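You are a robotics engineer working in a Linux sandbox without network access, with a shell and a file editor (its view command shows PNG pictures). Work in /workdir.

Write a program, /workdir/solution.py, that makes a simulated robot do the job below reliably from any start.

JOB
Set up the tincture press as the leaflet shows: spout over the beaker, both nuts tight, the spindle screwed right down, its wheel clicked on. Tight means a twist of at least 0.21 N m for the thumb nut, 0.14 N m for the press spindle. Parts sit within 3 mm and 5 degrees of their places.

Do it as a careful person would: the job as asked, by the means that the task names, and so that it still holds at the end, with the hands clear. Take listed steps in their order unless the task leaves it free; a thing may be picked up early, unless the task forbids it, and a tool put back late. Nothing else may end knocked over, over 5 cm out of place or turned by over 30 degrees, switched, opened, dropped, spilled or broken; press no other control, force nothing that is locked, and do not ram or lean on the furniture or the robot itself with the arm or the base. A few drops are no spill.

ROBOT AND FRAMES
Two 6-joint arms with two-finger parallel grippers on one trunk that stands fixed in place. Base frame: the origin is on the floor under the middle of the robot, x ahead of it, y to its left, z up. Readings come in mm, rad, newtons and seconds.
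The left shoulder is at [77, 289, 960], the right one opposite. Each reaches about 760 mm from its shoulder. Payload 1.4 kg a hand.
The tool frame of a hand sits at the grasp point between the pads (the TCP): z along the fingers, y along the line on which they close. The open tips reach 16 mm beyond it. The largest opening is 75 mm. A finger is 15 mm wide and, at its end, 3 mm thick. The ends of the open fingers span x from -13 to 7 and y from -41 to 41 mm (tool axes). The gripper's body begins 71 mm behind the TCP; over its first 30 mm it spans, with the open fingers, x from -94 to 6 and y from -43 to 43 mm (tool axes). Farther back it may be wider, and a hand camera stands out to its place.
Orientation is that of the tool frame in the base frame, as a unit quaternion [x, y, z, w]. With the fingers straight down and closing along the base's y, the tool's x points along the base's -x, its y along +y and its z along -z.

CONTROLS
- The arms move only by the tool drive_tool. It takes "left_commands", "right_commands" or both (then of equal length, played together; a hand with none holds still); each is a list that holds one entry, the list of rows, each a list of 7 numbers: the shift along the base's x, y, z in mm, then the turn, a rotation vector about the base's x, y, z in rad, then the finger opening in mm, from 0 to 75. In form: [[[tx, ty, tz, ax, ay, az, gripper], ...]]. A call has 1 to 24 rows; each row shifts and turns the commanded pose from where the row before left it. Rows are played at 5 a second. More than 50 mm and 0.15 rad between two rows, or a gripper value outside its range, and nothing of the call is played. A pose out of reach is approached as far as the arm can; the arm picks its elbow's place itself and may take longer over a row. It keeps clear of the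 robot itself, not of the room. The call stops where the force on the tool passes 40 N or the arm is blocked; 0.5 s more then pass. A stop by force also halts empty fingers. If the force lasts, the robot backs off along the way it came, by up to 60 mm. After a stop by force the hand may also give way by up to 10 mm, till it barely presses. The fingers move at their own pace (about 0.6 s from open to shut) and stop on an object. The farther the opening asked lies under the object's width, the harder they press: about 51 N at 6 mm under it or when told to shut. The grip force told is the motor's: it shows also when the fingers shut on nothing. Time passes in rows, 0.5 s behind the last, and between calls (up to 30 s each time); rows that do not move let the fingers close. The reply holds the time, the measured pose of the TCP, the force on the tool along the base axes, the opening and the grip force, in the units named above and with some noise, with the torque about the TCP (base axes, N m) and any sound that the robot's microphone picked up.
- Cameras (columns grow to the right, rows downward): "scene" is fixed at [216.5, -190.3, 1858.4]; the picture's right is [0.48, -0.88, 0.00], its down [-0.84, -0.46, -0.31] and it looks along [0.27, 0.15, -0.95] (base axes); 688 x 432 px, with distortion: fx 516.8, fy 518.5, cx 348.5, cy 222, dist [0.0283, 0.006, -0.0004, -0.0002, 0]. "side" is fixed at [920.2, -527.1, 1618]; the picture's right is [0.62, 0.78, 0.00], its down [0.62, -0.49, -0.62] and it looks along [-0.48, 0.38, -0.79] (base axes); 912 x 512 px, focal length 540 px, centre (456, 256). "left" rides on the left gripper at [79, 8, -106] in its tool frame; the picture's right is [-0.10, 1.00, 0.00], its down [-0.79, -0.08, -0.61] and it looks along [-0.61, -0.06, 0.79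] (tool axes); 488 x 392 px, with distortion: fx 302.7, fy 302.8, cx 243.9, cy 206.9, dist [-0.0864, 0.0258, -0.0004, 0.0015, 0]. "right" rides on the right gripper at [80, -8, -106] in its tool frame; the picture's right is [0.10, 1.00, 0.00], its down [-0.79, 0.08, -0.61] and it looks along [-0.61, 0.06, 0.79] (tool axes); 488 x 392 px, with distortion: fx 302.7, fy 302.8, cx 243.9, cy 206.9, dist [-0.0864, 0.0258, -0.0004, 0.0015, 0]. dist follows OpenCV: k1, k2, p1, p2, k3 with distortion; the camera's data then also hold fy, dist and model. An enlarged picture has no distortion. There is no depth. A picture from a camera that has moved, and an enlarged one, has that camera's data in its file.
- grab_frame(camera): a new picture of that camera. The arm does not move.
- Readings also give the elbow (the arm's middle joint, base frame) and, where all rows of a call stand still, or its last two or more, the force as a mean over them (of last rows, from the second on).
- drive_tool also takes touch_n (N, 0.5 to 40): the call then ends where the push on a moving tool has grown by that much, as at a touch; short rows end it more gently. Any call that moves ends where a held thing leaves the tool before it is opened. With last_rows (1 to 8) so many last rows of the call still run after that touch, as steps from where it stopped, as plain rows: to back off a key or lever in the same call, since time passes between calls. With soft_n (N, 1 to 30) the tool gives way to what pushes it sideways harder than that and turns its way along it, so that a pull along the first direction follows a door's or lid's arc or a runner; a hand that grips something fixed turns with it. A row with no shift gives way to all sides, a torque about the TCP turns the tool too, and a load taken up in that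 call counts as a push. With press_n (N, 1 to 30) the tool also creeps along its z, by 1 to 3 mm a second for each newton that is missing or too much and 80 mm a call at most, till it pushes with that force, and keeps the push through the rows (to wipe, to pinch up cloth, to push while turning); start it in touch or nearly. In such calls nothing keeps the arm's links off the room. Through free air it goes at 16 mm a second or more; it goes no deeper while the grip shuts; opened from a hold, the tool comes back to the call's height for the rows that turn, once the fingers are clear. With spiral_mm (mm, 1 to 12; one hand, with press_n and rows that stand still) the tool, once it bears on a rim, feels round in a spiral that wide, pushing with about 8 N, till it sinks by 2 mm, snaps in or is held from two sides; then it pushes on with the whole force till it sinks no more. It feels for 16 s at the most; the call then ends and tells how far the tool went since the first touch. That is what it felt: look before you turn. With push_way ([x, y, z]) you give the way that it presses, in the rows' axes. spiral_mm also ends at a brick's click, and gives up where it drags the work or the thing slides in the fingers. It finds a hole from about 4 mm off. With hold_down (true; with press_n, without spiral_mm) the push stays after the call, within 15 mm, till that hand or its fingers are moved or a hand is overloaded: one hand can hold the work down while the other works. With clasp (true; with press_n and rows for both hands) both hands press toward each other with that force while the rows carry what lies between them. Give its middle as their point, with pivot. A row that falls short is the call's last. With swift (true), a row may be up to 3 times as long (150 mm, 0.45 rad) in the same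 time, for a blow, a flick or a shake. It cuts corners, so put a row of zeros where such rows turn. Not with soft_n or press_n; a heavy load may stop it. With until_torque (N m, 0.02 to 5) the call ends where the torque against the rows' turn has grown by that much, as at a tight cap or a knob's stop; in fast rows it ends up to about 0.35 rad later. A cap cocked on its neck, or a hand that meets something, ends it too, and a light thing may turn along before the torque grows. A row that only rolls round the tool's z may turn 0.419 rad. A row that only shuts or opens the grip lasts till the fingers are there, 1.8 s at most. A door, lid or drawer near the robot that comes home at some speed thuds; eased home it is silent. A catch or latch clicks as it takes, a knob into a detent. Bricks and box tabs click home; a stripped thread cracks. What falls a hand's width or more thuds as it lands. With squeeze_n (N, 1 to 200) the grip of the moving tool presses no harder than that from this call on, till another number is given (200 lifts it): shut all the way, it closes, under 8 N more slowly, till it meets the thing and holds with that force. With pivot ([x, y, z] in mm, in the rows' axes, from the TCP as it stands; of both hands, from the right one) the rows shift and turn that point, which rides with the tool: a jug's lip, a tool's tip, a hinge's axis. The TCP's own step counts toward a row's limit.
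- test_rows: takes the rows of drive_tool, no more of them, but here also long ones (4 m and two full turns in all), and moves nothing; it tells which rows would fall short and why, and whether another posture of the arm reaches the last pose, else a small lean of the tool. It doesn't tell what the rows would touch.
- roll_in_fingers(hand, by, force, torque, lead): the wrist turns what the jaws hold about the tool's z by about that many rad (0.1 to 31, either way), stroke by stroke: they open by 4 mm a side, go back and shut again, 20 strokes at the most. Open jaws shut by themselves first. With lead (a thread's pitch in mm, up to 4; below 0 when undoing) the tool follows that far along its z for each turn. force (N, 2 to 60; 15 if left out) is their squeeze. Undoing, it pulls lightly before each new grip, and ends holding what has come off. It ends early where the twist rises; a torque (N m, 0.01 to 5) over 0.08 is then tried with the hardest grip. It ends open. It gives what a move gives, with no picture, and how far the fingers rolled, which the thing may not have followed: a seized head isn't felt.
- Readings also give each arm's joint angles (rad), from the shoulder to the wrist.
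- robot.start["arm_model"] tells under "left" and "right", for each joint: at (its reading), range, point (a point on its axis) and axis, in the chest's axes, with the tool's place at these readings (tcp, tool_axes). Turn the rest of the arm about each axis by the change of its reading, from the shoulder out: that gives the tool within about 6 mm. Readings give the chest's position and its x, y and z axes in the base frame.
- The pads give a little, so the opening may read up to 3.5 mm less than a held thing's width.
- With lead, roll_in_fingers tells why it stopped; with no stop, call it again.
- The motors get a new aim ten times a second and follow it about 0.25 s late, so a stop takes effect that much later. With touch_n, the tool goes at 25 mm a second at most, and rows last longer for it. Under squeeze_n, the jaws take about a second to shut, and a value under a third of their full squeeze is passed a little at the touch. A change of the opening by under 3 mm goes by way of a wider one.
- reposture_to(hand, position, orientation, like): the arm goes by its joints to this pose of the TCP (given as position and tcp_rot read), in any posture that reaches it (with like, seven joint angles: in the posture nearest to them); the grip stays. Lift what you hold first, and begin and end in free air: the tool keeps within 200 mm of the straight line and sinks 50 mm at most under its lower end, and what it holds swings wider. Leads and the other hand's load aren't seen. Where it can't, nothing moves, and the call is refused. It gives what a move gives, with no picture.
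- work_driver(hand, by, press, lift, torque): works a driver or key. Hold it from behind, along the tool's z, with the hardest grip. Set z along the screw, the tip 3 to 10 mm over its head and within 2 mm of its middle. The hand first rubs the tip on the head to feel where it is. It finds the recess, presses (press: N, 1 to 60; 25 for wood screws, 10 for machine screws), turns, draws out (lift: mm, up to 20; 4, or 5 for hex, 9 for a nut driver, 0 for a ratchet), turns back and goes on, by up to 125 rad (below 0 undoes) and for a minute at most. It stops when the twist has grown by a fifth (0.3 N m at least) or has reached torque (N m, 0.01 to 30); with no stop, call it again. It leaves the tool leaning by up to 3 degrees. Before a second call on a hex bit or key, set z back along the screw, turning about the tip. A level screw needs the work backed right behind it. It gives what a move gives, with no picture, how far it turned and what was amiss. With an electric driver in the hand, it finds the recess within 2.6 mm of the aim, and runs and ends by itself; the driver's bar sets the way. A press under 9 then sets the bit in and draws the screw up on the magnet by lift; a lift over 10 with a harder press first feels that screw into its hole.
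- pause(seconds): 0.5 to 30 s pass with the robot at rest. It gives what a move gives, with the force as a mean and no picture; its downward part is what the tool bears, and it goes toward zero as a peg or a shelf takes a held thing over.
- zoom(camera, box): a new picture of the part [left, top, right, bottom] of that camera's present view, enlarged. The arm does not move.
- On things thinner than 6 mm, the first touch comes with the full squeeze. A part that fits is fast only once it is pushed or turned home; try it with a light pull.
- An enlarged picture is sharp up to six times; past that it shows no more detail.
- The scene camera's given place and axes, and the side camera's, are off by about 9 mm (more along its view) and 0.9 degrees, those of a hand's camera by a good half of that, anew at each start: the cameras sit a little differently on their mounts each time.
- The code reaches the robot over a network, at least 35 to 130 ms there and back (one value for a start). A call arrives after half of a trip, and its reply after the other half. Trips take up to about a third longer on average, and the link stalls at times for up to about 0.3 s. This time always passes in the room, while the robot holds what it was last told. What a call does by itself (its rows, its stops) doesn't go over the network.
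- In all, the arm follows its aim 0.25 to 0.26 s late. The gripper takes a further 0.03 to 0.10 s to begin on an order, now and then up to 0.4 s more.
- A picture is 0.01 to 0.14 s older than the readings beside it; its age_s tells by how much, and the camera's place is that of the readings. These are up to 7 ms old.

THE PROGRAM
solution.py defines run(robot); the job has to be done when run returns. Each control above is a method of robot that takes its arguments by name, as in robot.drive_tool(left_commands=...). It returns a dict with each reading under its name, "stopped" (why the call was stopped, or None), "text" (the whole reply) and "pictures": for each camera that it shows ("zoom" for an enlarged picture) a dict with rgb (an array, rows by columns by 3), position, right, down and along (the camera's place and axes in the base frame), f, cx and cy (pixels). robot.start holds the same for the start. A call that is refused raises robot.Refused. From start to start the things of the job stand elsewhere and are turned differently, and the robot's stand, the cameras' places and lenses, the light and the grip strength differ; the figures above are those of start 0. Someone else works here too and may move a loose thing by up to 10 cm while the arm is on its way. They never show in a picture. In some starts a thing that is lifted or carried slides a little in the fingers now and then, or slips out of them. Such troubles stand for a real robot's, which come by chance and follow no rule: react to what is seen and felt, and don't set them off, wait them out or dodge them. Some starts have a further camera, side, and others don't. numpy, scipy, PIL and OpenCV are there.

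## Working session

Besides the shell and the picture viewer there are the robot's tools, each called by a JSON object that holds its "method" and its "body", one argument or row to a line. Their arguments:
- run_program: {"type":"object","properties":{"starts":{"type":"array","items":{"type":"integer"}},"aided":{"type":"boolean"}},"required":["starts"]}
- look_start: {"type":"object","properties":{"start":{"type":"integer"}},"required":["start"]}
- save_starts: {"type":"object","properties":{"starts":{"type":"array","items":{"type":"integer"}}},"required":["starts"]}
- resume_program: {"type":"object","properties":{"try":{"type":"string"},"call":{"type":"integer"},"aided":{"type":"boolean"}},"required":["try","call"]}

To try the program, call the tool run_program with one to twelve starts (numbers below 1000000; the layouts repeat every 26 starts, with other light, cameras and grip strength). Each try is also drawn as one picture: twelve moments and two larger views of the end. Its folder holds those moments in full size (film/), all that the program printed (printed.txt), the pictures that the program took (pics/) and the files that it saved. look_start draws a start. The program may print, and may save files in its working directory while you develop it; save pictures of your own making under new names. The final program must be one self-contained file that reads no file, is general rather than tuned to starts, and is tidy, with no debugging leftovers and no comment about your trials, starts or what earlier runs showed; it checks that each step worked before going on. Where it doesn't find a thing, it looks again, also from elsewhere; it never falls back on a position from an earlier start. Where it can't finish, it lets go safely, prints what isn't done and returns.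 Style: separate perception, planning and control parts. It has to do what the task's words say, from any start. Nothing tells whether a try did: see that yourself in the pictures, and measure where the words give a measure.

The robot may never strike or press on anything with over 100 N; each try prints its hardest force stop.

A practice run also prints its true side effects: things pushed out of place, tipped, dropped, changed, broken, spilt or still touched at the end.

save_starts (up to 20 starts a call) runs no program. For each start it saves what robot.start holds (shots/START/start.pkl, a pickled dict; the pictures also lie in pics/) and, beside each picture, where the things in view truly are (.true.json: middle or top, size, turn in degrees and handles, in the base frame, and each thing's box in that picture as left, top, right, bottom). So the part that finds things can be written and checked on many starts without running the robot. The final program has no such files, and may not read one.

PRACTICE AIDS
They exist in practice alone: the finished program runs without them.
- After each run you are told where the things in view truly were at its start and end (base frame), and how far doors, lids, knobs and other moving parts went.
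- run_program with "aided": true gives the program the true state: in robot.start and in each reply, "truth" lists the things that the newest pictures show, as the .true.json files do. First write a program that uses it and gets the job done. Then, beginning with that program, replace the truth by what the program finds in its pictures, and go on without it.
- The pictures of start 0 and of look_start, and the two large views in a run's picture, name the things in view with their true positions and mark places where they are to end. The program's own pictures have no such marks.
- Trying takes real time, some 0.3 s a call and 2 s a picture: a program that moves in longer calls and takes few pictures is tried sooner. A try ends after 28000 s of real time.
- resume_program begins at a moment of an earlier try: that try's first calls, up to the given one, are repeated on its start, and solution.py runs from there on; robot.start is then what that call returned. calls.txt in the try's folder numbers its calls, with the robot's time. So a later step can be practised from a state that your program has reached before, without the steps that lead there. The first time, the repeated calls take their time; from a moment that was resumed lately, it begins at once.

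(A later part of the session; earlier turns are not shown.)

```bash
cd /workdir; wc -l src/*.py
```

```text
    29 src/00_head.py
   396 src/10_geom.py
   278 src/20_vision.py
   205 src/30_survey.py
   150 src/40_kin.py
   547 src/50_plan.py
   256 src/60_arm.py
   266 src/70_room.py
   341 src/80_skills.py
   205 src/90_job.py
  2673 total
```

```bash
cd /workdir; cat src/00_head.py src/10_geom.py src/40_kin.py
```

```text
"""Sets up the tincture press with two arms.

Geometry    rigid motions and the shapes of the parts and of the hand
Perception  finds the parts and measures their poses by fitting their outlines to pictures
Planning    arm model, clearance, choice of grasps, paths and the place for the base
Control     arm motions, the single skills and the job

Lengths are in mm, angles in rad; a pose is a 4 x 4 matrix in the base frame.
"""
import heapq
import itertools
from collections import Counter
from contextlib import suppress
from functools import cache, cached_property, partial

import cv2
import numpy as np
from scipy.optimize import least_squares
from scipy.spatial.transform import Rotation


class Setback(Exception):
    """A step did not work out; it may be tried again."""


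class Blocked(Setback):
    """An arm was stopped by what it met."""


# ======================================================================================
# Geometry
# ======================================================================================

TABLE = 740.0
BOARD_TOP = TABLE + 8.0
UP = np.array([0.0, 0.0, 1.0])
norm, inverse = np.linalg.norm, np.linalg.inv


def shift(x=0.0, y=0.0, z=0.0):
    """Translation; the arguments may be arrays."""
    x, y, z = np.broadcast_arrays(x, y, z)
    pose = np.zeros(x.shape + (4, 4)) + np.eye(4)
    pose[..., 0, 3], pose[..., 1, 3], pose[..., 2, 3] = x, y, z
    return pose


def spin(axis, angle):
    """Rotation about 'x', 'y' or 'z'; the angle may be an array."""
    i, j = {'x': (1, 2), 'y': (2, 0), 'z': (0, 1)}[axis]
    pose = np.zeros(np.shape(angle) + (4, 4)) + np.eye(4)
    pose[..., i, i] = pose[..., j, j] = np.cos(angle)
    pose[..., j, i] = np.sin(angle)
    pose[..., i, j] = -np.sin(angle)
    return pose


def yaws(count, whole=2 * np.pi):
    return spin('z', np.arange(count) * whole / count)


def motion(vector):
    """Pose from a rotation vector and a shift."""
    pose = shift(*vector[3:])
    pose[:3, :3] = Rotation.from_rotvec(vector[:3]).as_matrix()
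    return pose


def as_vector(pose):
    return np.concatenate([Rotation.from_matrix(pose[..., :3, :3]).as_rotvec(), pose[..., :3, 3]], -1)


def apply(pose, points):
    """Points (n, 3) under one pose or under an array of poses."""
    return np.asarray(points, float) @ np.swapaxes(pose[..., :3, :3], -1, -2) + pose[..., None, :3, 3]


def box_corners(low, high):
    return np.array(list(itertools.product(*zip(low, high))), float)


def place(pose, point=(0.0, 0.0, 0.0)):
    return pose[..., :3, :3] @ np.asarray(point, float) + pose[..., :3, 3]


def heading(pose):
    return np.arctan2(pose[..., 1, 0], pose[..., 0, 0])


def lean(pose):
    """Angle between the z axis of a pose and the vertical."""
    return np.arccos(np.clip(pose[..., 2, 2], -1, 1))


def wrap(angle):
    return (angle + np.pi) % (2 * np.pi) - np.pi


def turned_about(point, rotation_vector):
    return shift(*point) @ motion(np.r_[rotation_vector, 0, 0, 0]) @ shift(*-np.asarray(point))


def between(first, last, count):
    """Poses on the straight way from first (left out) to last."""
    step = as_vector(inverse(first) @ last)
    return np.array([first @ motion(step * k / count) for k in range(1, count + 1)])


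def lathe(*profile, at=(0.0, 0.0)):
    """A turned body, given by the corners (radius, height) of its section, anticlockwise."""
    return np.array(profile, float), np.array(at, float)


def ring(x, y, radius, z, step):
    """Points on a level circle, and its directions there."""
    a = np.linspace(0, 2 * np.pi, max(10, int(2 * np.pi * radius / step)), endpoint=False)
    return np.c_[x + radius * np.cos(a), y + radius * np.sin(a), z + 0 * a], np.c_[-np.sin(a), np.cos(a), 0 * a]


class Shape:
    """A rigid body of turned pieces, boxes and further edges (wires), with its origin in the middle of its foot."""

    def __init__(self, lathes=(), boxes=(), wires=()):
        self.boxes = np.array(boxes, float).reshape(-1, 2, 3)
        self.lines = [pair for wire in wires for pair in zip(np.array(wire, float), np.array(wire[1:], float))]
        for box, k, i, j in itertools.product(self.boxes, range(3), range(2), range(2)):
            line = box.copy()
            line[:, k - 1], line[:, k - 2] = box[i, k - 1], box[j, k - 2]
            self.lines.append(line)
        circles, self.bends, flanks, tubes = [], [], [], []
        for profile, at in lathes:
            pairs = list(zip(profile, np.roll(profile, -1, 0)))
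            normals = [np.array([b[1] - a[1], a[0] - b[0]]) / norm(b - a) for a, b in pairs]
            for (r, z), before, after in zip(profile, np.roll(normals, 1, 0), normals):
                if r > 0 and before @ after > 0.9:
                    self.bends.append(((*at, r, z), np.array([before, after])))
                elif r > 0:
                    circles.append((*at, r, z))
            flanks += [(*at, *a, *b) for a, b in pairs if b[1] > a[1] and min(a[0], b[0]) > 0]
            levels = np.unique(profile[:, 1])
            for low, high in zip(levels, levels[1:]):
                walls = [(a, b) for a, b in pairs if min(a[1], b[1]) <= low and max(a[1], b[1]) >= high]
                slices = 1 + int(max(abs(a[0] - b[0]) for a, b in walls) / 3)
                cuts = np.linspace(low, high, slices + 1)
                for z0, z1 in zip(cuts, cuts[1:]):
                    radii = np.sort([[a[0] + (b[0] - a[0]) * (z - a[1]) / (b[1] - a[1]) for a, b in walls]
                                     for z in (z0, z1)])
                    inner, outer = radii[:, 0].max(), radii[:, -1].min()
                    tubes.append((*at, min(inner, outer - 0.7), outer, z0, z1))
        self.circles, self.flanks = np.reshape(circles, (-1, 4)), np.reshape(flanks, (-1, 6))
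        self.tubes = np.reshape(tubes, (-1, 6))
        self.samples = {}
        points = np.vstack([self.creases(3.0)[0]] + [ring(*circle, 3.0)[0] for circle, _ in self.bends])
        self.skin = points
        self.middle = (points.min(0) + points.max(0)) / 2
        self.radius = norm(points - self.middle, axis=1).max()
        self.height = points[:, 2].max()
        self.spread = norm(points[:, :2], axis=1).max()
        self.symmetric = not self.lines and not self.circles[:, :2].any()
        self.looks = yaws(1)

    def creases(self, step):
        """Points on the sharp edges, and the directions of the edges there."""
        if step not in self.samples:
            rings = [ring(*circle, step) for circle in self.circles]
            points, tangents = [entry[0] for entry in rings], [entry[1] for entry in rings]
            for first, last in self.lines:
                count = max(1, int(norm(last - first) / step))
                points.append(first + (np.arange(count)[:, None] + 0.5) / count * (last - first))
                tangents.append(np.tile((last - first) / norm(last - first), (count, 1)))
            self.samples[step] = np.vstack(points), np.vstack(tangents)
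        return self.samples[step]

    def outline(self, eye, step):
        """The creases together with the silhouettes of the turned pieces as seen from eye."""
        points, tangents = ([part] for part in self.creases(step))
        for circle, normals in self.bends:
            round_points, along = ring(*circle, step)
            view = eye - round_points
            facing = np.c_[(view * np.cross(along, UP)).sum(1), view[:, 2]] @ normals.T
            points.append(round_points[facing.prod(1) < 0])
            tangents.append(along[facing.prod(1) < 0])
        for x, y, r0, z0, r1, z1 in self.flanks:
            cosine = (r0 + (r1 - r0) * (eye[2] - z0) / (z1 - z0)) / (np.hypot(eye[0] - x, eye[1] - y) + 1e-9)
            count = int(np.hypot(r1 - r0, z1 - z0) / step)
            if abs(cosine) < 1 and count:
                for a in np.arctan2(eye[1] - y, eye[0] - x) + np.arccos(cosine) * np.array([1, -1]):
                    out = np.array([np.cos(a), np.sin(a), 0])
                    way = (r1 - r0) * out + (z1 - z0) * UP
                    points.append([x, y, z0] + r0 * out + (np.arange(count)[:, None] + 0.5) / count * way)
                    tangents.append(np.tile(way / norm(way), (count, 1)))
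        return np.vstack(points), np.vstack(tangents)

    def hides(self, points, eye, skin=0.15):
        """Which of the points have a piece of the body between them and the eye."""
        ray = (eye - points)[:, None] + 1e-9
        start = points[:, None]
        hidden = np.zeros(len(points), bool)
        if len(self.tubes):
            inner, outer, low, high = self.tubes[:, 2:].T
            ends = np.stack([(low + skin - start[..., 2]), (high - skin - start[..., 2])]) / ray[..., 2]
            near, far = np.maximum(ends.min(0), 0), np.minimum(ends.max(0), 1)
            off = start[..., :2] - self.tubes[:, :2]
            a, b, c = (ray[..., :2] ** 2).sum(-1), (off * ray[..., :2]).sum(-1), (off ** 2).sum(-1)
            least, first, last = (c + t * (2 * b + t * a) for t in (np.clip(-b / a, near, far), near, far))
            beyond_bore = (inner == 0) | (np.maximum(first, last) > (inner + skin) ** 2)
            hidden |= ((near < far) & (least < (outer - skin) ** 2) & beyond_bore).any(1)
        if len(self.boxes):
            ends = np.stack([self.boxes[:, 0] + skin - start, self.boxes[:, 1] - skin - start]) / ray
            hidden |= (np.maximum(ends.min(0).max(-1), 0) < np.minimum(ends.max(0).min(-1), 1)).any(1)
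        return hidden

    def distance(self, points):
        """Signed distance of the points from the body."""
        least = np.full(len(points), np.inf)
        for x, y, inner, outer, low, high in self.tubes:
            r = np.hypot(points[:, 0] - x, points[:, 1] - y)
            across = np.maximum(r - outer, inner - r) if inner else r - outer
            along = np.maximum(points[:, 2] - high, low - points[:, 2])
            outside = np.hypot(np.maximum(across, 0), np.maximum(along, 0))
            least = np.minimum(least, outside + np.minimum(np.maximum(across, along), 0))
        for low, high in self.boxes:
            gap = np.maximum(points - high, low - points)
            least = np.minimum(least, norm(np.maximum(gap, 0), axis=1) + np.minimum(gap.max(1), 0))
        return least


class Star(Shape):
    """A turned body whose rims, each (radius of the tips, radius of the notches, height), have so many tips.

    It is handled like a round one; looks holds the turns about its axis in which it looks different.
    """

    def __init__(self, profile, rims, tips):
        super().__init__([lathe(*profile)])
        turns = yaws(2 * tips)
        corners = [[place(turn, (rim[k % 2], 0, rim[2])) for k, turn in enumerate(turns)] for rim in rims]
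        self.lines = [(wire[k - 1], wire[k]) for wire in corners for k in range(len(wire))]
        self.lines += [(low[k], high[k]) for low, high in zip(corners, corners[1:]) for k in range(0, len(low), 2)]
        self.circles = self.circles[self.circles[:, 2] < min(rim[1] for rim in rims) - 2]
        self.flanks, self.samples, self.looks = self.flanks[:1], {}, yaws(5, 2 * np.pi / tips)


class Easel(Shape):
    """A sheet that leans back over a foot plate; the room under it counts as filled."""

    def __init__(self, width, depth, height, top):
        x, y = width / 2, depth / 2
        super().__init__(wires=[[(-x, -y, 3), (x, -y, 3), (x, top, height), (-x, top, height), (-x, -y, 3)]])
        self.hull = Shape(boxes=[((-x, -y, 0), (x, y, height))])
        self.foot, self.normal = np.array([0, -y, 5]), np.array([0, -height, top + y]) / np.hypot(height, top + y)
        self.middle, self.radius = self.hull.middle, self.hull.radius

    def distance(self, points):
        return np.maximum(self.hull.distance(points), (points - self.foot) @ self.normal)


POST_X, POST_Y, POST_TOP, SHOULDER = 66.3, 31.3, 189.0, 103.8
RING_Y, PLATE, BEAKER_SEAT, PAN_SEAT = -39.3, 11.8, 14.0, 70.0
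POST = (0, PLATE), (9, PLATE), (9, SHOULDER), (4.9, SHOULDER), (4.9, POST_TOP), (0, POST_TOP)
BAR_SEAT, BAR_TOP, BUSH_TOP = 161.8, 15.8, 21.0
WHEEL_TIPS = 14

SHAPES = {
    'base': Shape([lathe(*POST, at=(POST_X, POST_Y)), lathe(*POST, at=(-POST_X, POST_Y)),
                   lathe((0, PLATE), (30, PLATE), (21.9, 23), (21.9, 60.5), (30, 69.3), (30, 74.9), (24.9, 74.9),
                         (24.9, PAN_SEAT), (0, PAN_SEAT), at=(0, POST_Y)),
                   lathe((23.3, PLATE), (26.9, PLATE), (26.9, 17.5), (23.3, 17.5), at=(0, RING_Y))],
                  [((-88, -69, 0), (88, 69, PLATE))]),
    'beaker': Shape([lathe((0, 0), (22, 0), (22, 42), (19.4, 42), (19.4, 3.6), (0, 3.6))]),
    'strainer': Shape([lathe((0, 0), (13, 0), (16, 6), (16, 14.6), (23.5, 14.6), (23.5, 23), (22.15, 23),
                             (22.15, 16), (14.7, 16), (14.7, 7), (9.5, 1.5), (0, 1.5))]),
    'pan': Shape([lathe((0, 0), (24, 0), (24, 5.5), (42, 5.5), (42, 23), (40.5, 23), (40.5, 10), (0, 10))],
                 [((7, -66.6, 7), (9.3, -41, 22.2)), ((-9.3, -66.6, 7), (-7, -41, 22.2))]),
    'basket': Shape([lathe((26.7, 0), (29, 0), (29, 56), (26.7, 56))]),
    'pouch': Shape([lathe((0, 0), (17, 0), (22.1, 2.4), (24.1, 8.5), (24.1, 35.5), (22.1, 41.6), (17, 44), (0, 44))]),
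    'ram': Shape([lathe((0, 0), (25.5, 0), (25.5, 12.6), (10.8, 12.6), (10.8, 34), (0, 34))]),
    'sleeve': Shape([lathe((6.2, 0), (9.9, 0), (9.9, 58), (6.2, 58))]),
    'bar': Shape([lathe((8.6, BAR_TOP), (13, BAR_TOP), (13, BUSH_TOP), (8.6, BUSH_TOP))]
                 + [lathe((5.7, 0), (5.71, 0), (5.7, BAR_TOP), at=(x, 0)) for x in (-POST_X, POST_X)],
                 [((-82, -15, 0), (82, 15, BAR_TOP))]),
    'nut': Shape([lathe((5.2, 0), (9, 0), (9, 4), (14.8, 4), (14.8, 16), (5.2, 16))]),
    'spindle': Shape([lathe((0, 0), (6.5, 0), (6.5, 44.7), (13.7, 44.7), (13.7, 56.8), (5.9, 56.8), (5.9, 67),
                            (0, 67))]),
    'wheel': Star([(0, 0), (12, 0), (12, 13.5), (26.6, 13.5), (26.6, 21.4), (23.9, 24), (0, 24)],
                  [(28.5, 26.6, 13.5), (28.5, 26.6, 21.4), (25.6, 23.9, 24)], WHEEL_TIPS),
    'board': Shape(boxes=[((-125, -160, 0), (125, 160, 8))]),
    'leaflet': Easel(420, 193, 265, 56),
    'ring': Shape([lathe((16.6, 0), (24, 0), (24, 17), (16.6, 17))]),
    'block': Shape([lathe((7.6, 23.9), (7.61, 23.9), (7.6, 24))], [((-20, -20, 0), (20, 20, 24))]),
    'pin': Shape([lathe((0, 0), (4.5, 0), (4.5, 14), (0, 14))]),
    'trunk': Shape([lathe((0, 860), (35, 860), (35, 1800), (0, 1800), at=(-60, 0))],
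                   [((-100, -415, 790), (162, 415, 858))]),
    'finger': Shape(wires=[[(5.8, 0, 15.1), (5.8, 2.7, 15.1), (5.8, 5.2, 1.1), (6, 7.4, -12), (6.2, 12.6, -24.9),
                            (6, 18.6, -38.9)],
                           [(-5.1, 0, 15.1), (-12.8, 0, 7.1), (-23.2, 0.3, -4.9), (-38, 1.4, -20.9), (-49, 2, -35)]]),
}


class Thing:
    """A body in the room, as far as it is known."""

    def __init__(self, kind, pose):
        self.kind, self.pose = kind, pose

    @property
    def shape(self):
        return SHAPES[self.kind]

    @property
    def middle(self):
        return place(self.pose, self.shape.middle)

    @property
    def looks(self):
        """The thing in those turns about its axis that only its outline tells apart."""
        return [Thing(self.kind, self.pose @ turn) for turn in self.shape.looks]


# The leans, in degrees, in which a part can rest on a level face.
RESTS = {'beaker': (0, 90, 180), 'strainer': (0, 47, 180), 'pan': (0, 180), 'basket': (0, 90), 'pouch': (0, 90),
         'ram': (0, 124.5, 180), 'sleeve': (0, 90), 'bar': (0,), 'nut': (0, 90, 180), 'spindle': (0, 81),
         'wheel': (0, 38.5, 90, 180)}


REVERSIBLE = 'basket', 'pouch', 'sleeve'


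def levelled(part):
    """The part's pose, tipped about its middle into the nearest of its rests."""
    tip = min((np.radians(RESTS[part.kind]) - lean(part.pose)), key=abs)
    axis = np.cross(UP, part.pose[:3, 2]) + 1e-12
    pose = turned_about(part.middle, tip * axis / norm(axis)) @ part.pose
    if part.shape.symmetric and abs(pose[2, 2]) < 0.9:
        pose = pose @ spin('z', np.arctan2(-pose[2, 1], -pose[2, 0]))
    return pose


def upright(part):
    return lean(part.pose) < 0.6


def reversed_part(part):
    """The part turned end for end."""
    return Thing(part.kind, part.pose @ shift(z=part.shape.height) @ spin('y', np.pi))


def resting_poses(kind, angle, turns):
    """Poses, one for each turn about the vertical, of a part that leans by angle on the plane z = 0."""
    poses = turns @ spin('y', angle) @ shift(*-SHAPES[kind].middle)
    return shift(z=-apply(poses[0], SHAPES[kind].skin)[:, 2].min()) @ poses


def ground(points, things):
    """Height of the table, a board or the base's plate under each point."""
    height = np.full(points.shape[:-1], TABLE)
    for thing in things:
        if thing.kind in ('board', 'base'):
            corner = thing.shape.boxes[0, 1]
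            inside = (corner[:2] - abs(apply(inverse(thing.pose), points)[..., :2])).min(-1)
            height = np.maximum(height, TABLE + corner[2] * np.clip(inside / 2 + 0.5, 0, 1))
    return height


def rest(part, things, tipping=True):
    """The pose in which the part comes to rest where it is; over an edge it tips as long as that lowers it."""
    pose = levelled(part)
    points = apply(pose, part.shape.skin) - part.middle
    if not tipping:
        return shift(z=ground(part.middle[None], things)[0] - part.middle[2] - points[:, 2].min()) @ pose
    points = points[points[:, 2] < points[:, 2].min() + 20]
    ways, tips = np.arange(24) * np.pi / 12, np.radians(np.arange(0, 36, 2))
    turns = spin('z', ways)[:, None] @ spin('y', tips) @ spin('z', -ways)[:, None]
    tipped = apply(turns, points) + part.middle
    rises = (ground(tipped, things) - tipped[..., 2]).max(-1)
    falling = np.cumprod(rises < np.minimum.accumulate(rises, 1) + 0.6, 1) > 0
    best = np.unravel_index(np.where(falling, rises + 2 * tips, np.inf).argmin(), rises.shape)
    return shift(*part.middle + rises[best] * UP) @ turns[best] @ shift(*-part.middle) @ pose


FINGERTIP = 16.0
FINGER_BACK = (-72, -57, -52, -39, -17, 8, 16), (-96, -96, -75, -50, -30, -10, -3)
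FINGER_THICKNESS = (-44, -26, -11, 1, 16), (25, 14, 8, 5, 3)


def finger_balls():
    """Balls (x, y, z, radius) that fill the finger on the +y side of the shut hand."""
    balls, z = [], FINGERTIP - 2
    while z > -72:
        r = max(2.0, np.interp(z, *FINGER_THICKNESS) / 2)
        back = np.interp(z, *FINGER_BACK)
        balls += [(x, r, z, r) for x in np.linspace(back + r, 7 - r, 1 + int((7 - back) / (1.7 * r)))]
        z -= 1.7 * r
    return np.array(balls)


FINGER = finger_balls()
PALM = np.array([(x, y, -81, 11) for x in np.linspace(-85, -3, 6) for y in np.linspace(-34, 34, 5)]
                + [(-44, 0, z, 31) for z in (-105, -130)] + [(x, 0, -122, 12) for x in range(-10, 70, 15)]
                + [(85, 0, -120, 26), (-44, 0, -185, 56)], float)


def hand_balls(opening):
    finger = FINGER + [0, opening / 2, 0, 0]
    return np.vstack([finger, finger * [1, -1, 1, 1], PALM])


def ball_corners(centres, radii):
    """Points whose hull holds the balls."""
    ways = np.array([way for way in itertools.product((-1, 0, 1), repeat=3) if any(way)])
    ways = 1.1 * ways / norm(ways, axis=1, keepdims=True)
    return (np.array(centres)[:, None] + np.reshape(radii, (-1, 1, 1)) * ways).reshape(-1, 3)


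def behind_fingers(points, eye, opening):
    """Which of the points a finger hides from the eye, all in tool axes."""
    hidden = np.zeros(len(points), bool)
    for side, depth in itertools.product((-1, 1), (0.3, 3.5, 8, 14)):
        t = (side * (opening / 2 + depth) - points[:, 1]) / (eye[1] - points[:, 1] + 1e-9)
        x, _, z = (points + t[:, None] * (eye - points)).T
        hidden |= ((t > 0) & (t < 1) & (z < FINGERTIP + 2) & (x < 9) & (x > np.interp(z, *FINGER_BACK) - 2)
                   & (depth < np.interp(z, *FINGER_THICKNESS) + 2))
    return hidden


# ======================================================================================
# Planning: the arm's model and its calibration
# ======================================================================================

JOINT_RANGE = np.array([[-2.583, -1.536, 0.035, -1.536, 0.035, -2.059], [3.019, 2.059, 3.054, 1.536, 3.107, 2.059]])
UPPER_ARM, FOREARM_BACK, FOREARM, WRIST, HAND = 264.0, 60.0, 245.0, 74.0, (44.0, 0.0, 166.3)
SHOULDER_HEIGHT = 960.0

# What is calibrated: the joints' offsets, their sag for each N m and their play, the seat of the hand
# and that of the arm (each a turn and a shift), and the lengths of three links.
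OFFSET, SAG, PLAY, FLANGE, ROOT, LENGTH = (slice(first, first + 6) for first in range(0, 36, 6))
USUAL_ERROR = np.r_[np.zeros(6), np.array([0, 0.8, 1.5, 6, 5, 0, 2.5, 0, 0, 0, 1, 1]) / 1000, np.zeros(15)]
ERROR_DOUBT = np.r_[0.02, 0.03, 0.03, 0.04, 0.06, 0.06, np.array([0, 1.5, 2, 4, 4, 0, 1, 0, 0, 0, 1, 1]) / 1000,
                    0.004, 0.004, 0, 1.5, 1.5, 2.5, 0.005, 0.012, 0, 5, 3, 2, 1.5, 1.5, 1.5]
FITTED = np.diag(ERROR_DOUBT)[ERROR_DOUBT > 0]


class ArmModel:
    """Kinematics of one arm with a given error, and the place of the camera on its hand."""

    def __init__(self, side, error, mount=None):
        self.side, self.error, self.mount = side, error, mount
        self.sign = 1 if side == 'right' else -1
        self.root = shift(60, -300 * self.sign, SHOULDER_HEIGHT) @ motion(error[ROOT])
        self.flange = spin('x', -self.sign * np.pi / 2) @ shift(*HAND) @ motion(error[FLANGE])
        self.upper_arm, self.forearm, self.wrist = error[LENGTH] + (UPPER_ARM, FOREARM, WRIST)

    def with_error(self, error):
        return ArmModel(self.side, error, self.mount)

    def links(self, q):
        """Frames at the shoulder, the elbow, the two wrist joints and the tool."""
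        q = np.moveaxis(np.asarray(q), -1, 0)
        shoulder = self.root @ spin('z', self.sign * q[0]) @ shift(20) @ spin('y', q[1])
        elbow = shoulder @ shift(z=self.upper_arm) @ spin('y', q[2])
        pitch = elbow @ shift(-FOREARM_BACK, 0, self.forearm) @ spin('y', q[3])
        wrist = pitch @ shift(z=self.wrist) @ spin('x', self.sign * q[4])
        return shoulder, elbow, pitch, wrist, wrist @ spin('y', q[5]) @ self.flange

    def tool(self, q):
        return self.links(q)[-1]

    def jacobian(self, q):
        """The tool's turn and shift, in base axes, for each rad of each joint."""
        tool, others = self.tool(q), self.tool(q + 1e-4 * np.eye(6))
        turns = Rotation.from_matrix(others[:, :3, :3] @ tool[:3, :3].T).as_rotvec()
        return np.c_[turns, place(others) - place(tool)].T / 1e-4

    def joints(self, tool):
        """Joint angles for tool poses; not a number where the arm is too short."""
        local = inverse(self.root) @ tool @ inverse(self.flange)
        x, y, z = np.moveaxis(local[..., :3, 3], -1, 0)
        azimuth = np.arctan2(y, x)
        local = spin('z', -azimuth) @ local
        roll_axis = local[..., :3, 1] * self.sign
        swing = np.arccos(np.clip(self.sign * roll_axis[..., 1], -1, 1))
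        pitch = np.arctan2(roll_axis[..., 0], roll_axis[..., 2]) % (2 * np.pi)
        rest = spin('x', -self.sign * swing) @ spin('y', -pitch) @ local
        roll = np.arctan2(-rest[..., 2, 0], rest[..., 0, 0])
        out, up = np.hypot(x, y) - 20 - self.wrist * np.sin(pitch), z - self.wrist * np.cos(pitch)
        upper, lower = self.upper_arm, np.hypot(FOREARM_BACK, self.forearm)
        cosine = (out ** 2 + up ** 2 - upper ** 2 - lower ** 2) / (2 * upper * lower)
        bend = np.arccos(np.where(abs(cosine) < 1, cosine, np.nan))
        lift = np.arctan2(out, up) - np.arctan2(lower * np.sin(bend), upper + lower * cosine)
        elbow = bend + np.arctan2(FOREARM_BACK, self.forearm)
        return np.stack([self.sign * azimuth, lift, elbow, pitch - lift - elbow, swing, roll], -1)

    def room(self, q):
        """How far true joint angles are from the ends of their ranges and from the stretched elbow."""
        read = q - self.error[OFFSET]
        room = np.minimum(read - JOINT_RANGE[0], JOINT_RANGE[1] - read)
        room[..., 2] = np.minimum(room[..., 2], (read[..., 2] - 0.45) / 2)
        room[..., 4] = (room[..., 4] - 0.3) / 2
        return np.nan_to_num(room, nan=-1.0).min(-1)

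    def load(self, q):
        """Rough torque of the arm's weight on each joint, N m."""
        shoulder, elbow, pitch, wrist, tool = self.links(q)
        masses = ((1.2, (place(shoulder) + place(elbow)) / 2), (0.9, (place(elbow) + place(pitch)) / 2),
                  (0.45, place(wrist)), (0.8, place(tool, (-44, 0, -110))))
        axes = shoulder[..., :3, 1], elbow[..., :3, 1], pitch[..., :3, 1], self.sign * wrist[..., :3, 0]
        torque = np.zeros(np.shape(q))
        for k, (frame, axis) in enumerate(zip((shoulder, elbow, pitch, wrist), axes)):
            moment = sum(mass * (where - place(frame)) for mass, where in masses[k:])
            torque[..., k + 1] = (np.cross(moment, -9.81e-3 * UP) * axis).sum(-1)
        return torque

    def bias(self, load, slack):
        """True minus read joint angles; slack (-1 to 1) tells which way each joint last took up its play."""
        return self.error[OFFSET] + self.error[SAG] * load - self.error[PLAY] * slack

    def balls(self, q):
        """Centres and radii of balls round the wrist and the forearm."""
        _, elbow, pitch, wrist, _ = (place(frame) for frame in self.links(q))
        centres = [wrist, (wrist + pitch) / 2] + [pitch + (elbow - pitch) * t for t in (0, 0.25, 0.5, 0.75, 1)]
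        return np.stack(centres, -2), np.full(7, 48.0)

    def hulls(self, q, opening):
        """Sets of points whose hulls cover the arm and its hand."""
        shoulder, elbow, pitch, wrist, tool = self.links(q)
        joints = [place(self.root, (0, 0, -100))] + [place(frame) for frame in (shoulder, elbow, pitch, wrist)]
        balls = np.split(hand_balls(opening), [len(FINGER), 2 * len(FINGER)])
        return ([ball_corners(pair, (55, 55)) for pair in zip(joints, joints[1:])]
                + [ball_corners(apply(tool, group[:, :3]), group[:, 3] + 2) for group in balls])


SIGHT_DOUBT = np.array([0.004, 0.004, 0.004, 1.0, 1.0, 1.0])
SIGHT_POINT = shift(0, 0, 70)


def sighting_errors(model, base, read, load, slack, base_in_camera):
    """How far the base, as a camera saw it, lies from its supposed pose, in units of the usual scatter."""
    seen = model.tool(read + model.bias(load, slack)) @ model.mount @ base_in_camera
    return as_vector(inverse(base @ SIGHT_POINT) @ seen @ SIGHT_POINT) / SIGHT_DOUBT


def on_table(x, y, yaw):
    return shift(x, y, TABLE) @ spin('z', yaw)


def calibrate(models, sightings, stands):
    """Fits the arms' errors and the base's stands to all sightings of the base.

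    A sighting is (side, number of the stand, read joints, load, slack, base in camera); stands holds the
    first guess (x, y, yaw) of each place where the base stood. Returns the new models and stands.
    """
    count = len(FITTED)
    guess, stand_doubt = np.array(stands), np.array([25.0, 25.0, 0.1])
    columns = {side: [np.array(column) for column in zip(*[s[1:] for s in sightings if s[0] == side])]
               for side in models}

    def unpack(x):
        errors = USUAL_ERROR + x[:2 * count].reshape(2, count) @ FITTED
        return ({side: models[side].with_error(error) for side, error in zip(models, errors)},
                guess + x[2 * count:].reshape(-1, 3) * stand_doubt)

    def residuals(x):
        trials, places = unpack(x)
        rows = [x]
        for side, model in trials.items():
            if columns[side]:
                stand, *seen = columns[side]
                off = sighting_errors(model, on_table(*places[stand].T), *seen).ravel()
                rows.append(off / (1 + (off / 2) ** 2) ** 0.25)
        return np.concatenate(rows)

    start = [np.linalg.pinv(FITTED.T) @ (model.error - USUAL_ERROR) for model in models.values()]
    return unpack(least_squares(residuals, np.r_[np.ravel(start), np.zeros(guess.size)], method='lm', ftol=1e-3).x)
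```

```bash
cd /workdir; cat src/60_arm.py
```

```text
# ======================================================================================
# Control: the arms and the cameras
# ======================================================================================

FRICTION_LAG = np.array([4.5, 13, 8, 6.5, 6.5, 5.5]) / 1000
STICK_SLIP = np.array([2, 2.5, 3.5, 3.5, 2.5, 2]) / 1000
AIM_DOUBT = np.diag([0.012] * 3 + [3.0] * 3) ** 2
ROWS_A_CALL = 24


class Rig:
    """The robot with its two arms; every reply's readings are passed on to them."""

    def __init__(self, robot):
        self.robot = robot
        self.arms = {side: Arm(self, side, robot.start) for side in ('left', 'right')}

    def call(self, name, **arguments):
        try:
            reply = getattr(self.robot, name)(**arguments)
        except self.robot.Refused as refusal:
            raise Setback(f'{name} was refused: {refusal}') from None
        D.call(name, arguments, reply) #DBG
        for arm in self.arms.values():
            if f'{arm.side}_position' in reply:
                arm.note(reply)
        return reply

    def lens(self, camera, pose):
        """A camera's whole view from a pose, good for its geometry only."""
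        data = self.robot.start['pictures'][camera]
        return Picture(data['rgb'], data['f'], (data['cx'], data['cy']), pose)

    def zoom(self, camera, pixel, magnification):
        """An enlarged picture round a pixel of the camera's whole view."""
        size = np.array(self.robot.start['pictures'][camera]['rgb'].shape[1::-1])
        half = size / 2 / np.clip(magnification, 1, 6)
        middle = np.clip(pixel, half, size - half)
        box = [int(round(v)) for v in (*(middle - half), *(middle + half))]
        return self.call('zoom', camera=camera, box=box)['pictures']['zoom']


class Arm:
    """Moves one arm to true poses, making up for its calibrated errors and for the friction in its joints.

    load is the part that the hand holds, posed in tool axes, and grip the way in which it is held.
    """

    def __init__(self, rig, side, start):
        self.rig, self.side = rig, side
        self.nominal = ArmModel(side, 0 * USUAL_ERROR)
        self.model = ArmModel(side, USUAL_ERROR)
        self.read, self.slack, self.way = None, np.zeros(6), np.zeros(6)
        self.note(start)
        self.aim, self.aim_doubt = self.read.copy(), AIM_DOUBT / 4
        self.opening = 75.0
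        self.load = self.grip = None
        self.model.mount = inverse(self.nominal.tool(self.read)) @ given_camera_pose(start['pictures'][side])

    def note(self, reply):
        read = np.array(reply[f'{self.side}_joint angles'], float)[[0, 1, 3, 4, 5, 6]]
        slope = self.nominal.jacobian(read)[3:]
        read += slope.T @ np.linalg.solve(slope @ slope.T + 150 ** 2 * np.eye(3),
                                          reply[f'{self.side}_position'] - place(self.nominal.tool(read)))
        if self.read is not None:
            self.slack = np.clip(self.slack + (read - self.read) / np.maximum(self.model.error[PLAY], 1e-3), -1, 1)
        self.read = read
        self.torques = self.model.load(read + self.model.error[OFFSET])
        self.width = reply[f'{self.side}_gripper_width']
        self.force = np.array(reply[f'{self.side}_contact_force'])
        self.moment = np.array(reply[f'{self.side}_moment'])

    @property
    def q(self):
        return self.read + self.model.bias(self.torques, self.slack)

    @property
    def tool(self):
        return self.model.tool(self.q)

    @property
    def held(self):
        """The load, posed in the base frame."""
        return Thing(self.load.kind, self.tool @ self.load.pose)

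    def steps(self, waypoints, pace):
        """True joint angles for each row: pace mm a row at most, easing in and out."""
        corners = np.vstack([self.q, waypoints])
        marks = np.r_[0, np.cumsum(sweep(corners[1:], corners[:-1]))]
        rows = []
        for a, b, start, stop in zip(corners, corners[1:], marks, marks[1:]):
            fine = self.model.tool(a + (b - a) * np.linspace(0, 1, 5)[:, None])
            change = as_vector(inverse(fine[:-1]) @ fine[1:])
            size = 4 * max(norm(change[:, 3:], axis=1).max(), 325 * norm(change[:, :3], axis=1).max(), 1e-3)
            done = 0.0
            while done < 1:
                here = start + done * (stop - start)
                left = marks[-1] - here
                done = min(1.0, done + min(pace, 12 + here, 4 + 0.55 * left) / size)
                rows.append(a + (b - a) * done)
        return np.array(rows)

    def follow(self, waypoints, pace=40.0):
        self.run(self.steps(waypoints, pace))

    def run(self, postures, **options):
        """Goes through true joint angles, a row for each, leading each moving joint by what friction holds it back."""
        way, mark, aims = np.zeros(6), self.q, []
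        for q in postures:
            moving = abs(q - mark) > 0.002
            way, mark = np.where(moving, np.sign(q - mark), way), np.where(moving, q, mark)
            read = q - self.model.bias(self.model.load(q), np.where(way != 0, way, self.slack))
            aims.append(np.where(way != 0, read + FRICTION_LAG * way, self.read))
        self.way = way
        return self.command(aims, **options)

    def lose_aim(self):
        """After a stop the motors aim at about where the arm is."""
        self.aim, self.aim_doubt = self.read.copy(), AIM_DOUBT

    def check_aim(self):
        """Corrects the supposed aim by how far the joints trail it after a run through free air."""
        to_joints, went = inverse(self.nominal.jacobian(self.aim)), self.way != 0
        slope, surprise = to_joints[went], (self.read + FRICTION_LAG * self.way - self.aim)[went]
        gain = self.aim_doubt @ slope.T @ inverse(slope @ self.aim_doubt @ slope.T + 0.004 ** 2 * np.eye(len(slope)))
        D.aim(self, to_joints @ gain @ surprise) #DBG
        self.aim = self.aim + to_joints @ gain @ surprise
        self.aim_doubt = self.aim_doubt - gain @ slope @ self.aim_doubt + AIM_DOUBT / 300

    def command(self, aims, **options):
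        """Sends the motors' aims. Returns False if a torque that was asked for ended the motion early."""
        if not np.isfinite(aims).all():
            raise Setback(f'the {self.side} arm does not reach')
        aims = np.clip(aims, JOINT_RANGE[0] + 0.004, JOINT_RANGE[1] - 0.004)
        tools = self.nominal.tool(np.array([self.aim, *aims]))
        turns = Rotation.from_matrix(tools[1:, :3, :3] @ np.swapaxes(tools[:-1, :3, :3], 1, 2)).as_rotvec()
        rows = np.c_[np.diff(tools[:, :3, 3], axis=0), turns, np.full(len(turns), self.opening)]
        sizes = np.maximum(norm(rows[:, :3], axis=1) / 49.9, norm(turns, axis=1) / 0.1499)
        parts = np.ceil(sizes / (3 if options.get('swift') else 1) + 1e-9).astype(int)
        rows[:, :6] /= parts[:, None]
        rows = np.repeat(rows, parts, axis=0)
        for part in np.array_split(rows, np.ceil(len(rows) / ROWS_A_CALL)):
            reply = self.drive(part.tolist(), **options)
            trouble = reply['stopped'] or ('a pose was out of reach' if 'out of reach' in reply['text'] else None)
            if trouble:
                D.p('TROUBLE', D.brief(reply)) #DBG
                self.lose_aim()
                if 'until_torque' in options and 'torque' in trouble:
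                    return False
                raise Blocked(f'the {self.side} arm was stopped: {trouble}')
        self.aim = np.array(aims[-1])
        D.track(self) #DBG
        return True

    def drive(self, rows, **options):
        reply = self.rig.call('drive_tool', **{f'{self.side}_commands': [rows]}, **options)
        if self.load and 'left the tool' in (reply['stopped'] or ''):
            kind, self.load = self.load.kind, None
            self.lose_aim()
            raise Setback(f'the {kind} has slipped out of the fingers')
        return reply

    def line(self, goal):
        """Joint angles along the straight way to a tool pose."""
        change = as_vector(inverse(self.tool) @ goal)
        q = self.model.joints(between(self.tool, goal, 1 + int(max(norm(change[3:]) / 12, norm(change[:3]) / 0.1))))
        if self.model.room(q).min() < 0:
            raise Setback(f'the {self.side} arm does not reach')
        return q

    def move(self, goal, pace=15.0):
        self.follow(self.line(goal), pace)

    def back_off(self):
        """Draws the hand back from what lies between its fingers."""
        for back in (35 * UP, -40 * self.tool[:3, 2], 22 * UP):
            goal = shift(*back) @ self.tool
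            if self.model.room(self.model.joints(goal[None]))[0] > 0.02:
                return self.move(goal)

    def wiggle(self, goal, middle, radius, twist):
        """Circles sideways round a pose and twists about the vertical through middle, to help a part in."""
        beat = np.arange(1, ROWS_A_CALL + 1)
        size, angle = abs(np.sin(np.pi * beat / ROWS_A_CALL)) ** 0.7, beat * 2 * np.pi / 7
        twists = shift(*middle) @ spin('z', twist * size * np.sin(beat * 2 * np.pi / 5)) @ shift(*-middle)
        self.run(self.model.joints(shift(radius * size * np.cos(angle), radius * size * np.sin(angle)) @ twists @ goal))

    def press(self, force, **options):
        """Pushes straight down with a force; returns the reply's text."""
        reply = self.drive([[0.0] * 6 + [self.opening]] * 12, press_n=force, push_way=[0, 0, -1], **options)
        self.lose_aim()
        return reply['text']

    def error(self, goal, point, q=None):
        """Turn and shift (base axes) from the tool to a pose, taken at a point that rides with the tool."""
        tool = self.model.tool(self.q if q is None else q)
        turn = Rotation.from_matrix(goal[:3, :3] @ np.swapaxes(tool[..., :3, :3], -1, -2)).as_rotvec()
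        return np.concatenate([turn, place(goal, point) - place(tool, point)], -1)

    def fine_step(self, goal, point, weights):
        """Joint steps toward a pose. A joint that moves at all stops a little at random, so few are moved."""
        error = self.error(goal, point) * weights
        slope = (error - self.error(goal, point, self.q + 1e-4 * np.eye(6)) * weights).T / 1e-4
        scatter = (slope ** 2).sum(0)
        best = np.inf, None
        for chosen in map(np.array, itertools.product((False, True), repeat=6)):
            step = np.zeros(6)
            columns = slope[:, chosen]
            step[chosen] = np.linalg.solve(columns.T @ columns + np.diag(0.004 * scatter[chosen]), columns.T @ error)
            cost = ((error - slope @ step) ** 2).sum() + (scatter * chosen * STICK_SLIP ** 2).sum()
            best = min(best, (cost, tuple(step)))
        return np.array(best[1])

    def settle(self, goal, point, weights, within, tries=6):
        """Nudges the tool till its weighted error is small, asking less each time; a joint that sticks is pushed harder."""
        extra = np.zeros(6)
        for count in range(tries):
            D.p('   settle', self.error(goal, point) * [1e3, 1e3, 1e3, 1, 1, 1], norm(self.error(goal, point) * weights)) #DBG
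            step = self.fine_step(goal, point, weights)
            if norm(self.error(goal, point) * weights) < within * (1 + count / 3) or not step.any():
                break
            way, before = np.sign(step), self.read
            extra *= extra * way >= 0
            step += self.model.error[PLAY] * (way - self.slack) * abs(way)
            aim = before + step + FRICTION_LAG * way * np.minimum(0.7 + abs(step) / 0.02, 1) + extra * abs(way)
            self.command(np.linspace(self.aim, aim, 3)[1:])
            extra += 0.0035 * way * ((self.read - before) * way < 0.3 * abs(step))

    def shoulder_step(self, q, point, drop):
        """The step of the shoulder joint alone that lowers a point of the tool by drop."""
        step = np.array([0, 1.0, 0, 0, 0, 0])
        slope = (place(self.model.tool(q), point) - place(self.model.tool(q + 1e-3 * step), point))[2] / 1e-3
        return step * drop / slope

    def sink(self, point, drop):
        """Lowers the tool by the shoulder alone: with the other joints at rest, it strays least."""
        step = self.shoulder_step(self.q, point, drop)
        first = self.read + FRICTION_LAG * np.sign(step) / 2
        self.command(np.linspace(first, self.read + step + FRICTION_LAG * np.sign(step), 5))

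    def relax(self):
        """Takes the push off whatever the hand touches."""
        self.command([self.read])

    def set_fingers(self, opening, **options):
        self.opening = float(np.clip(opening, 0, 75))
        self.drive([[0.0] * 6 + [self.opening]], **options)

    def picture(self, point, radius):
        """A picture of the hand's camera that holds a ball round the point."""
        mount = self.model.mount
        whole = self.rig.lens(self.side, self.tool @ mount)
        data = self.rig.zoom(self.side, whole.pixels(point), whole.size[1] / 2 / (radius * whole.scale(point)))
        return Picture(data['rgb'], data['f'], (data['cx'], data['cy']), self.tool @ mount, mount, self.width)
```

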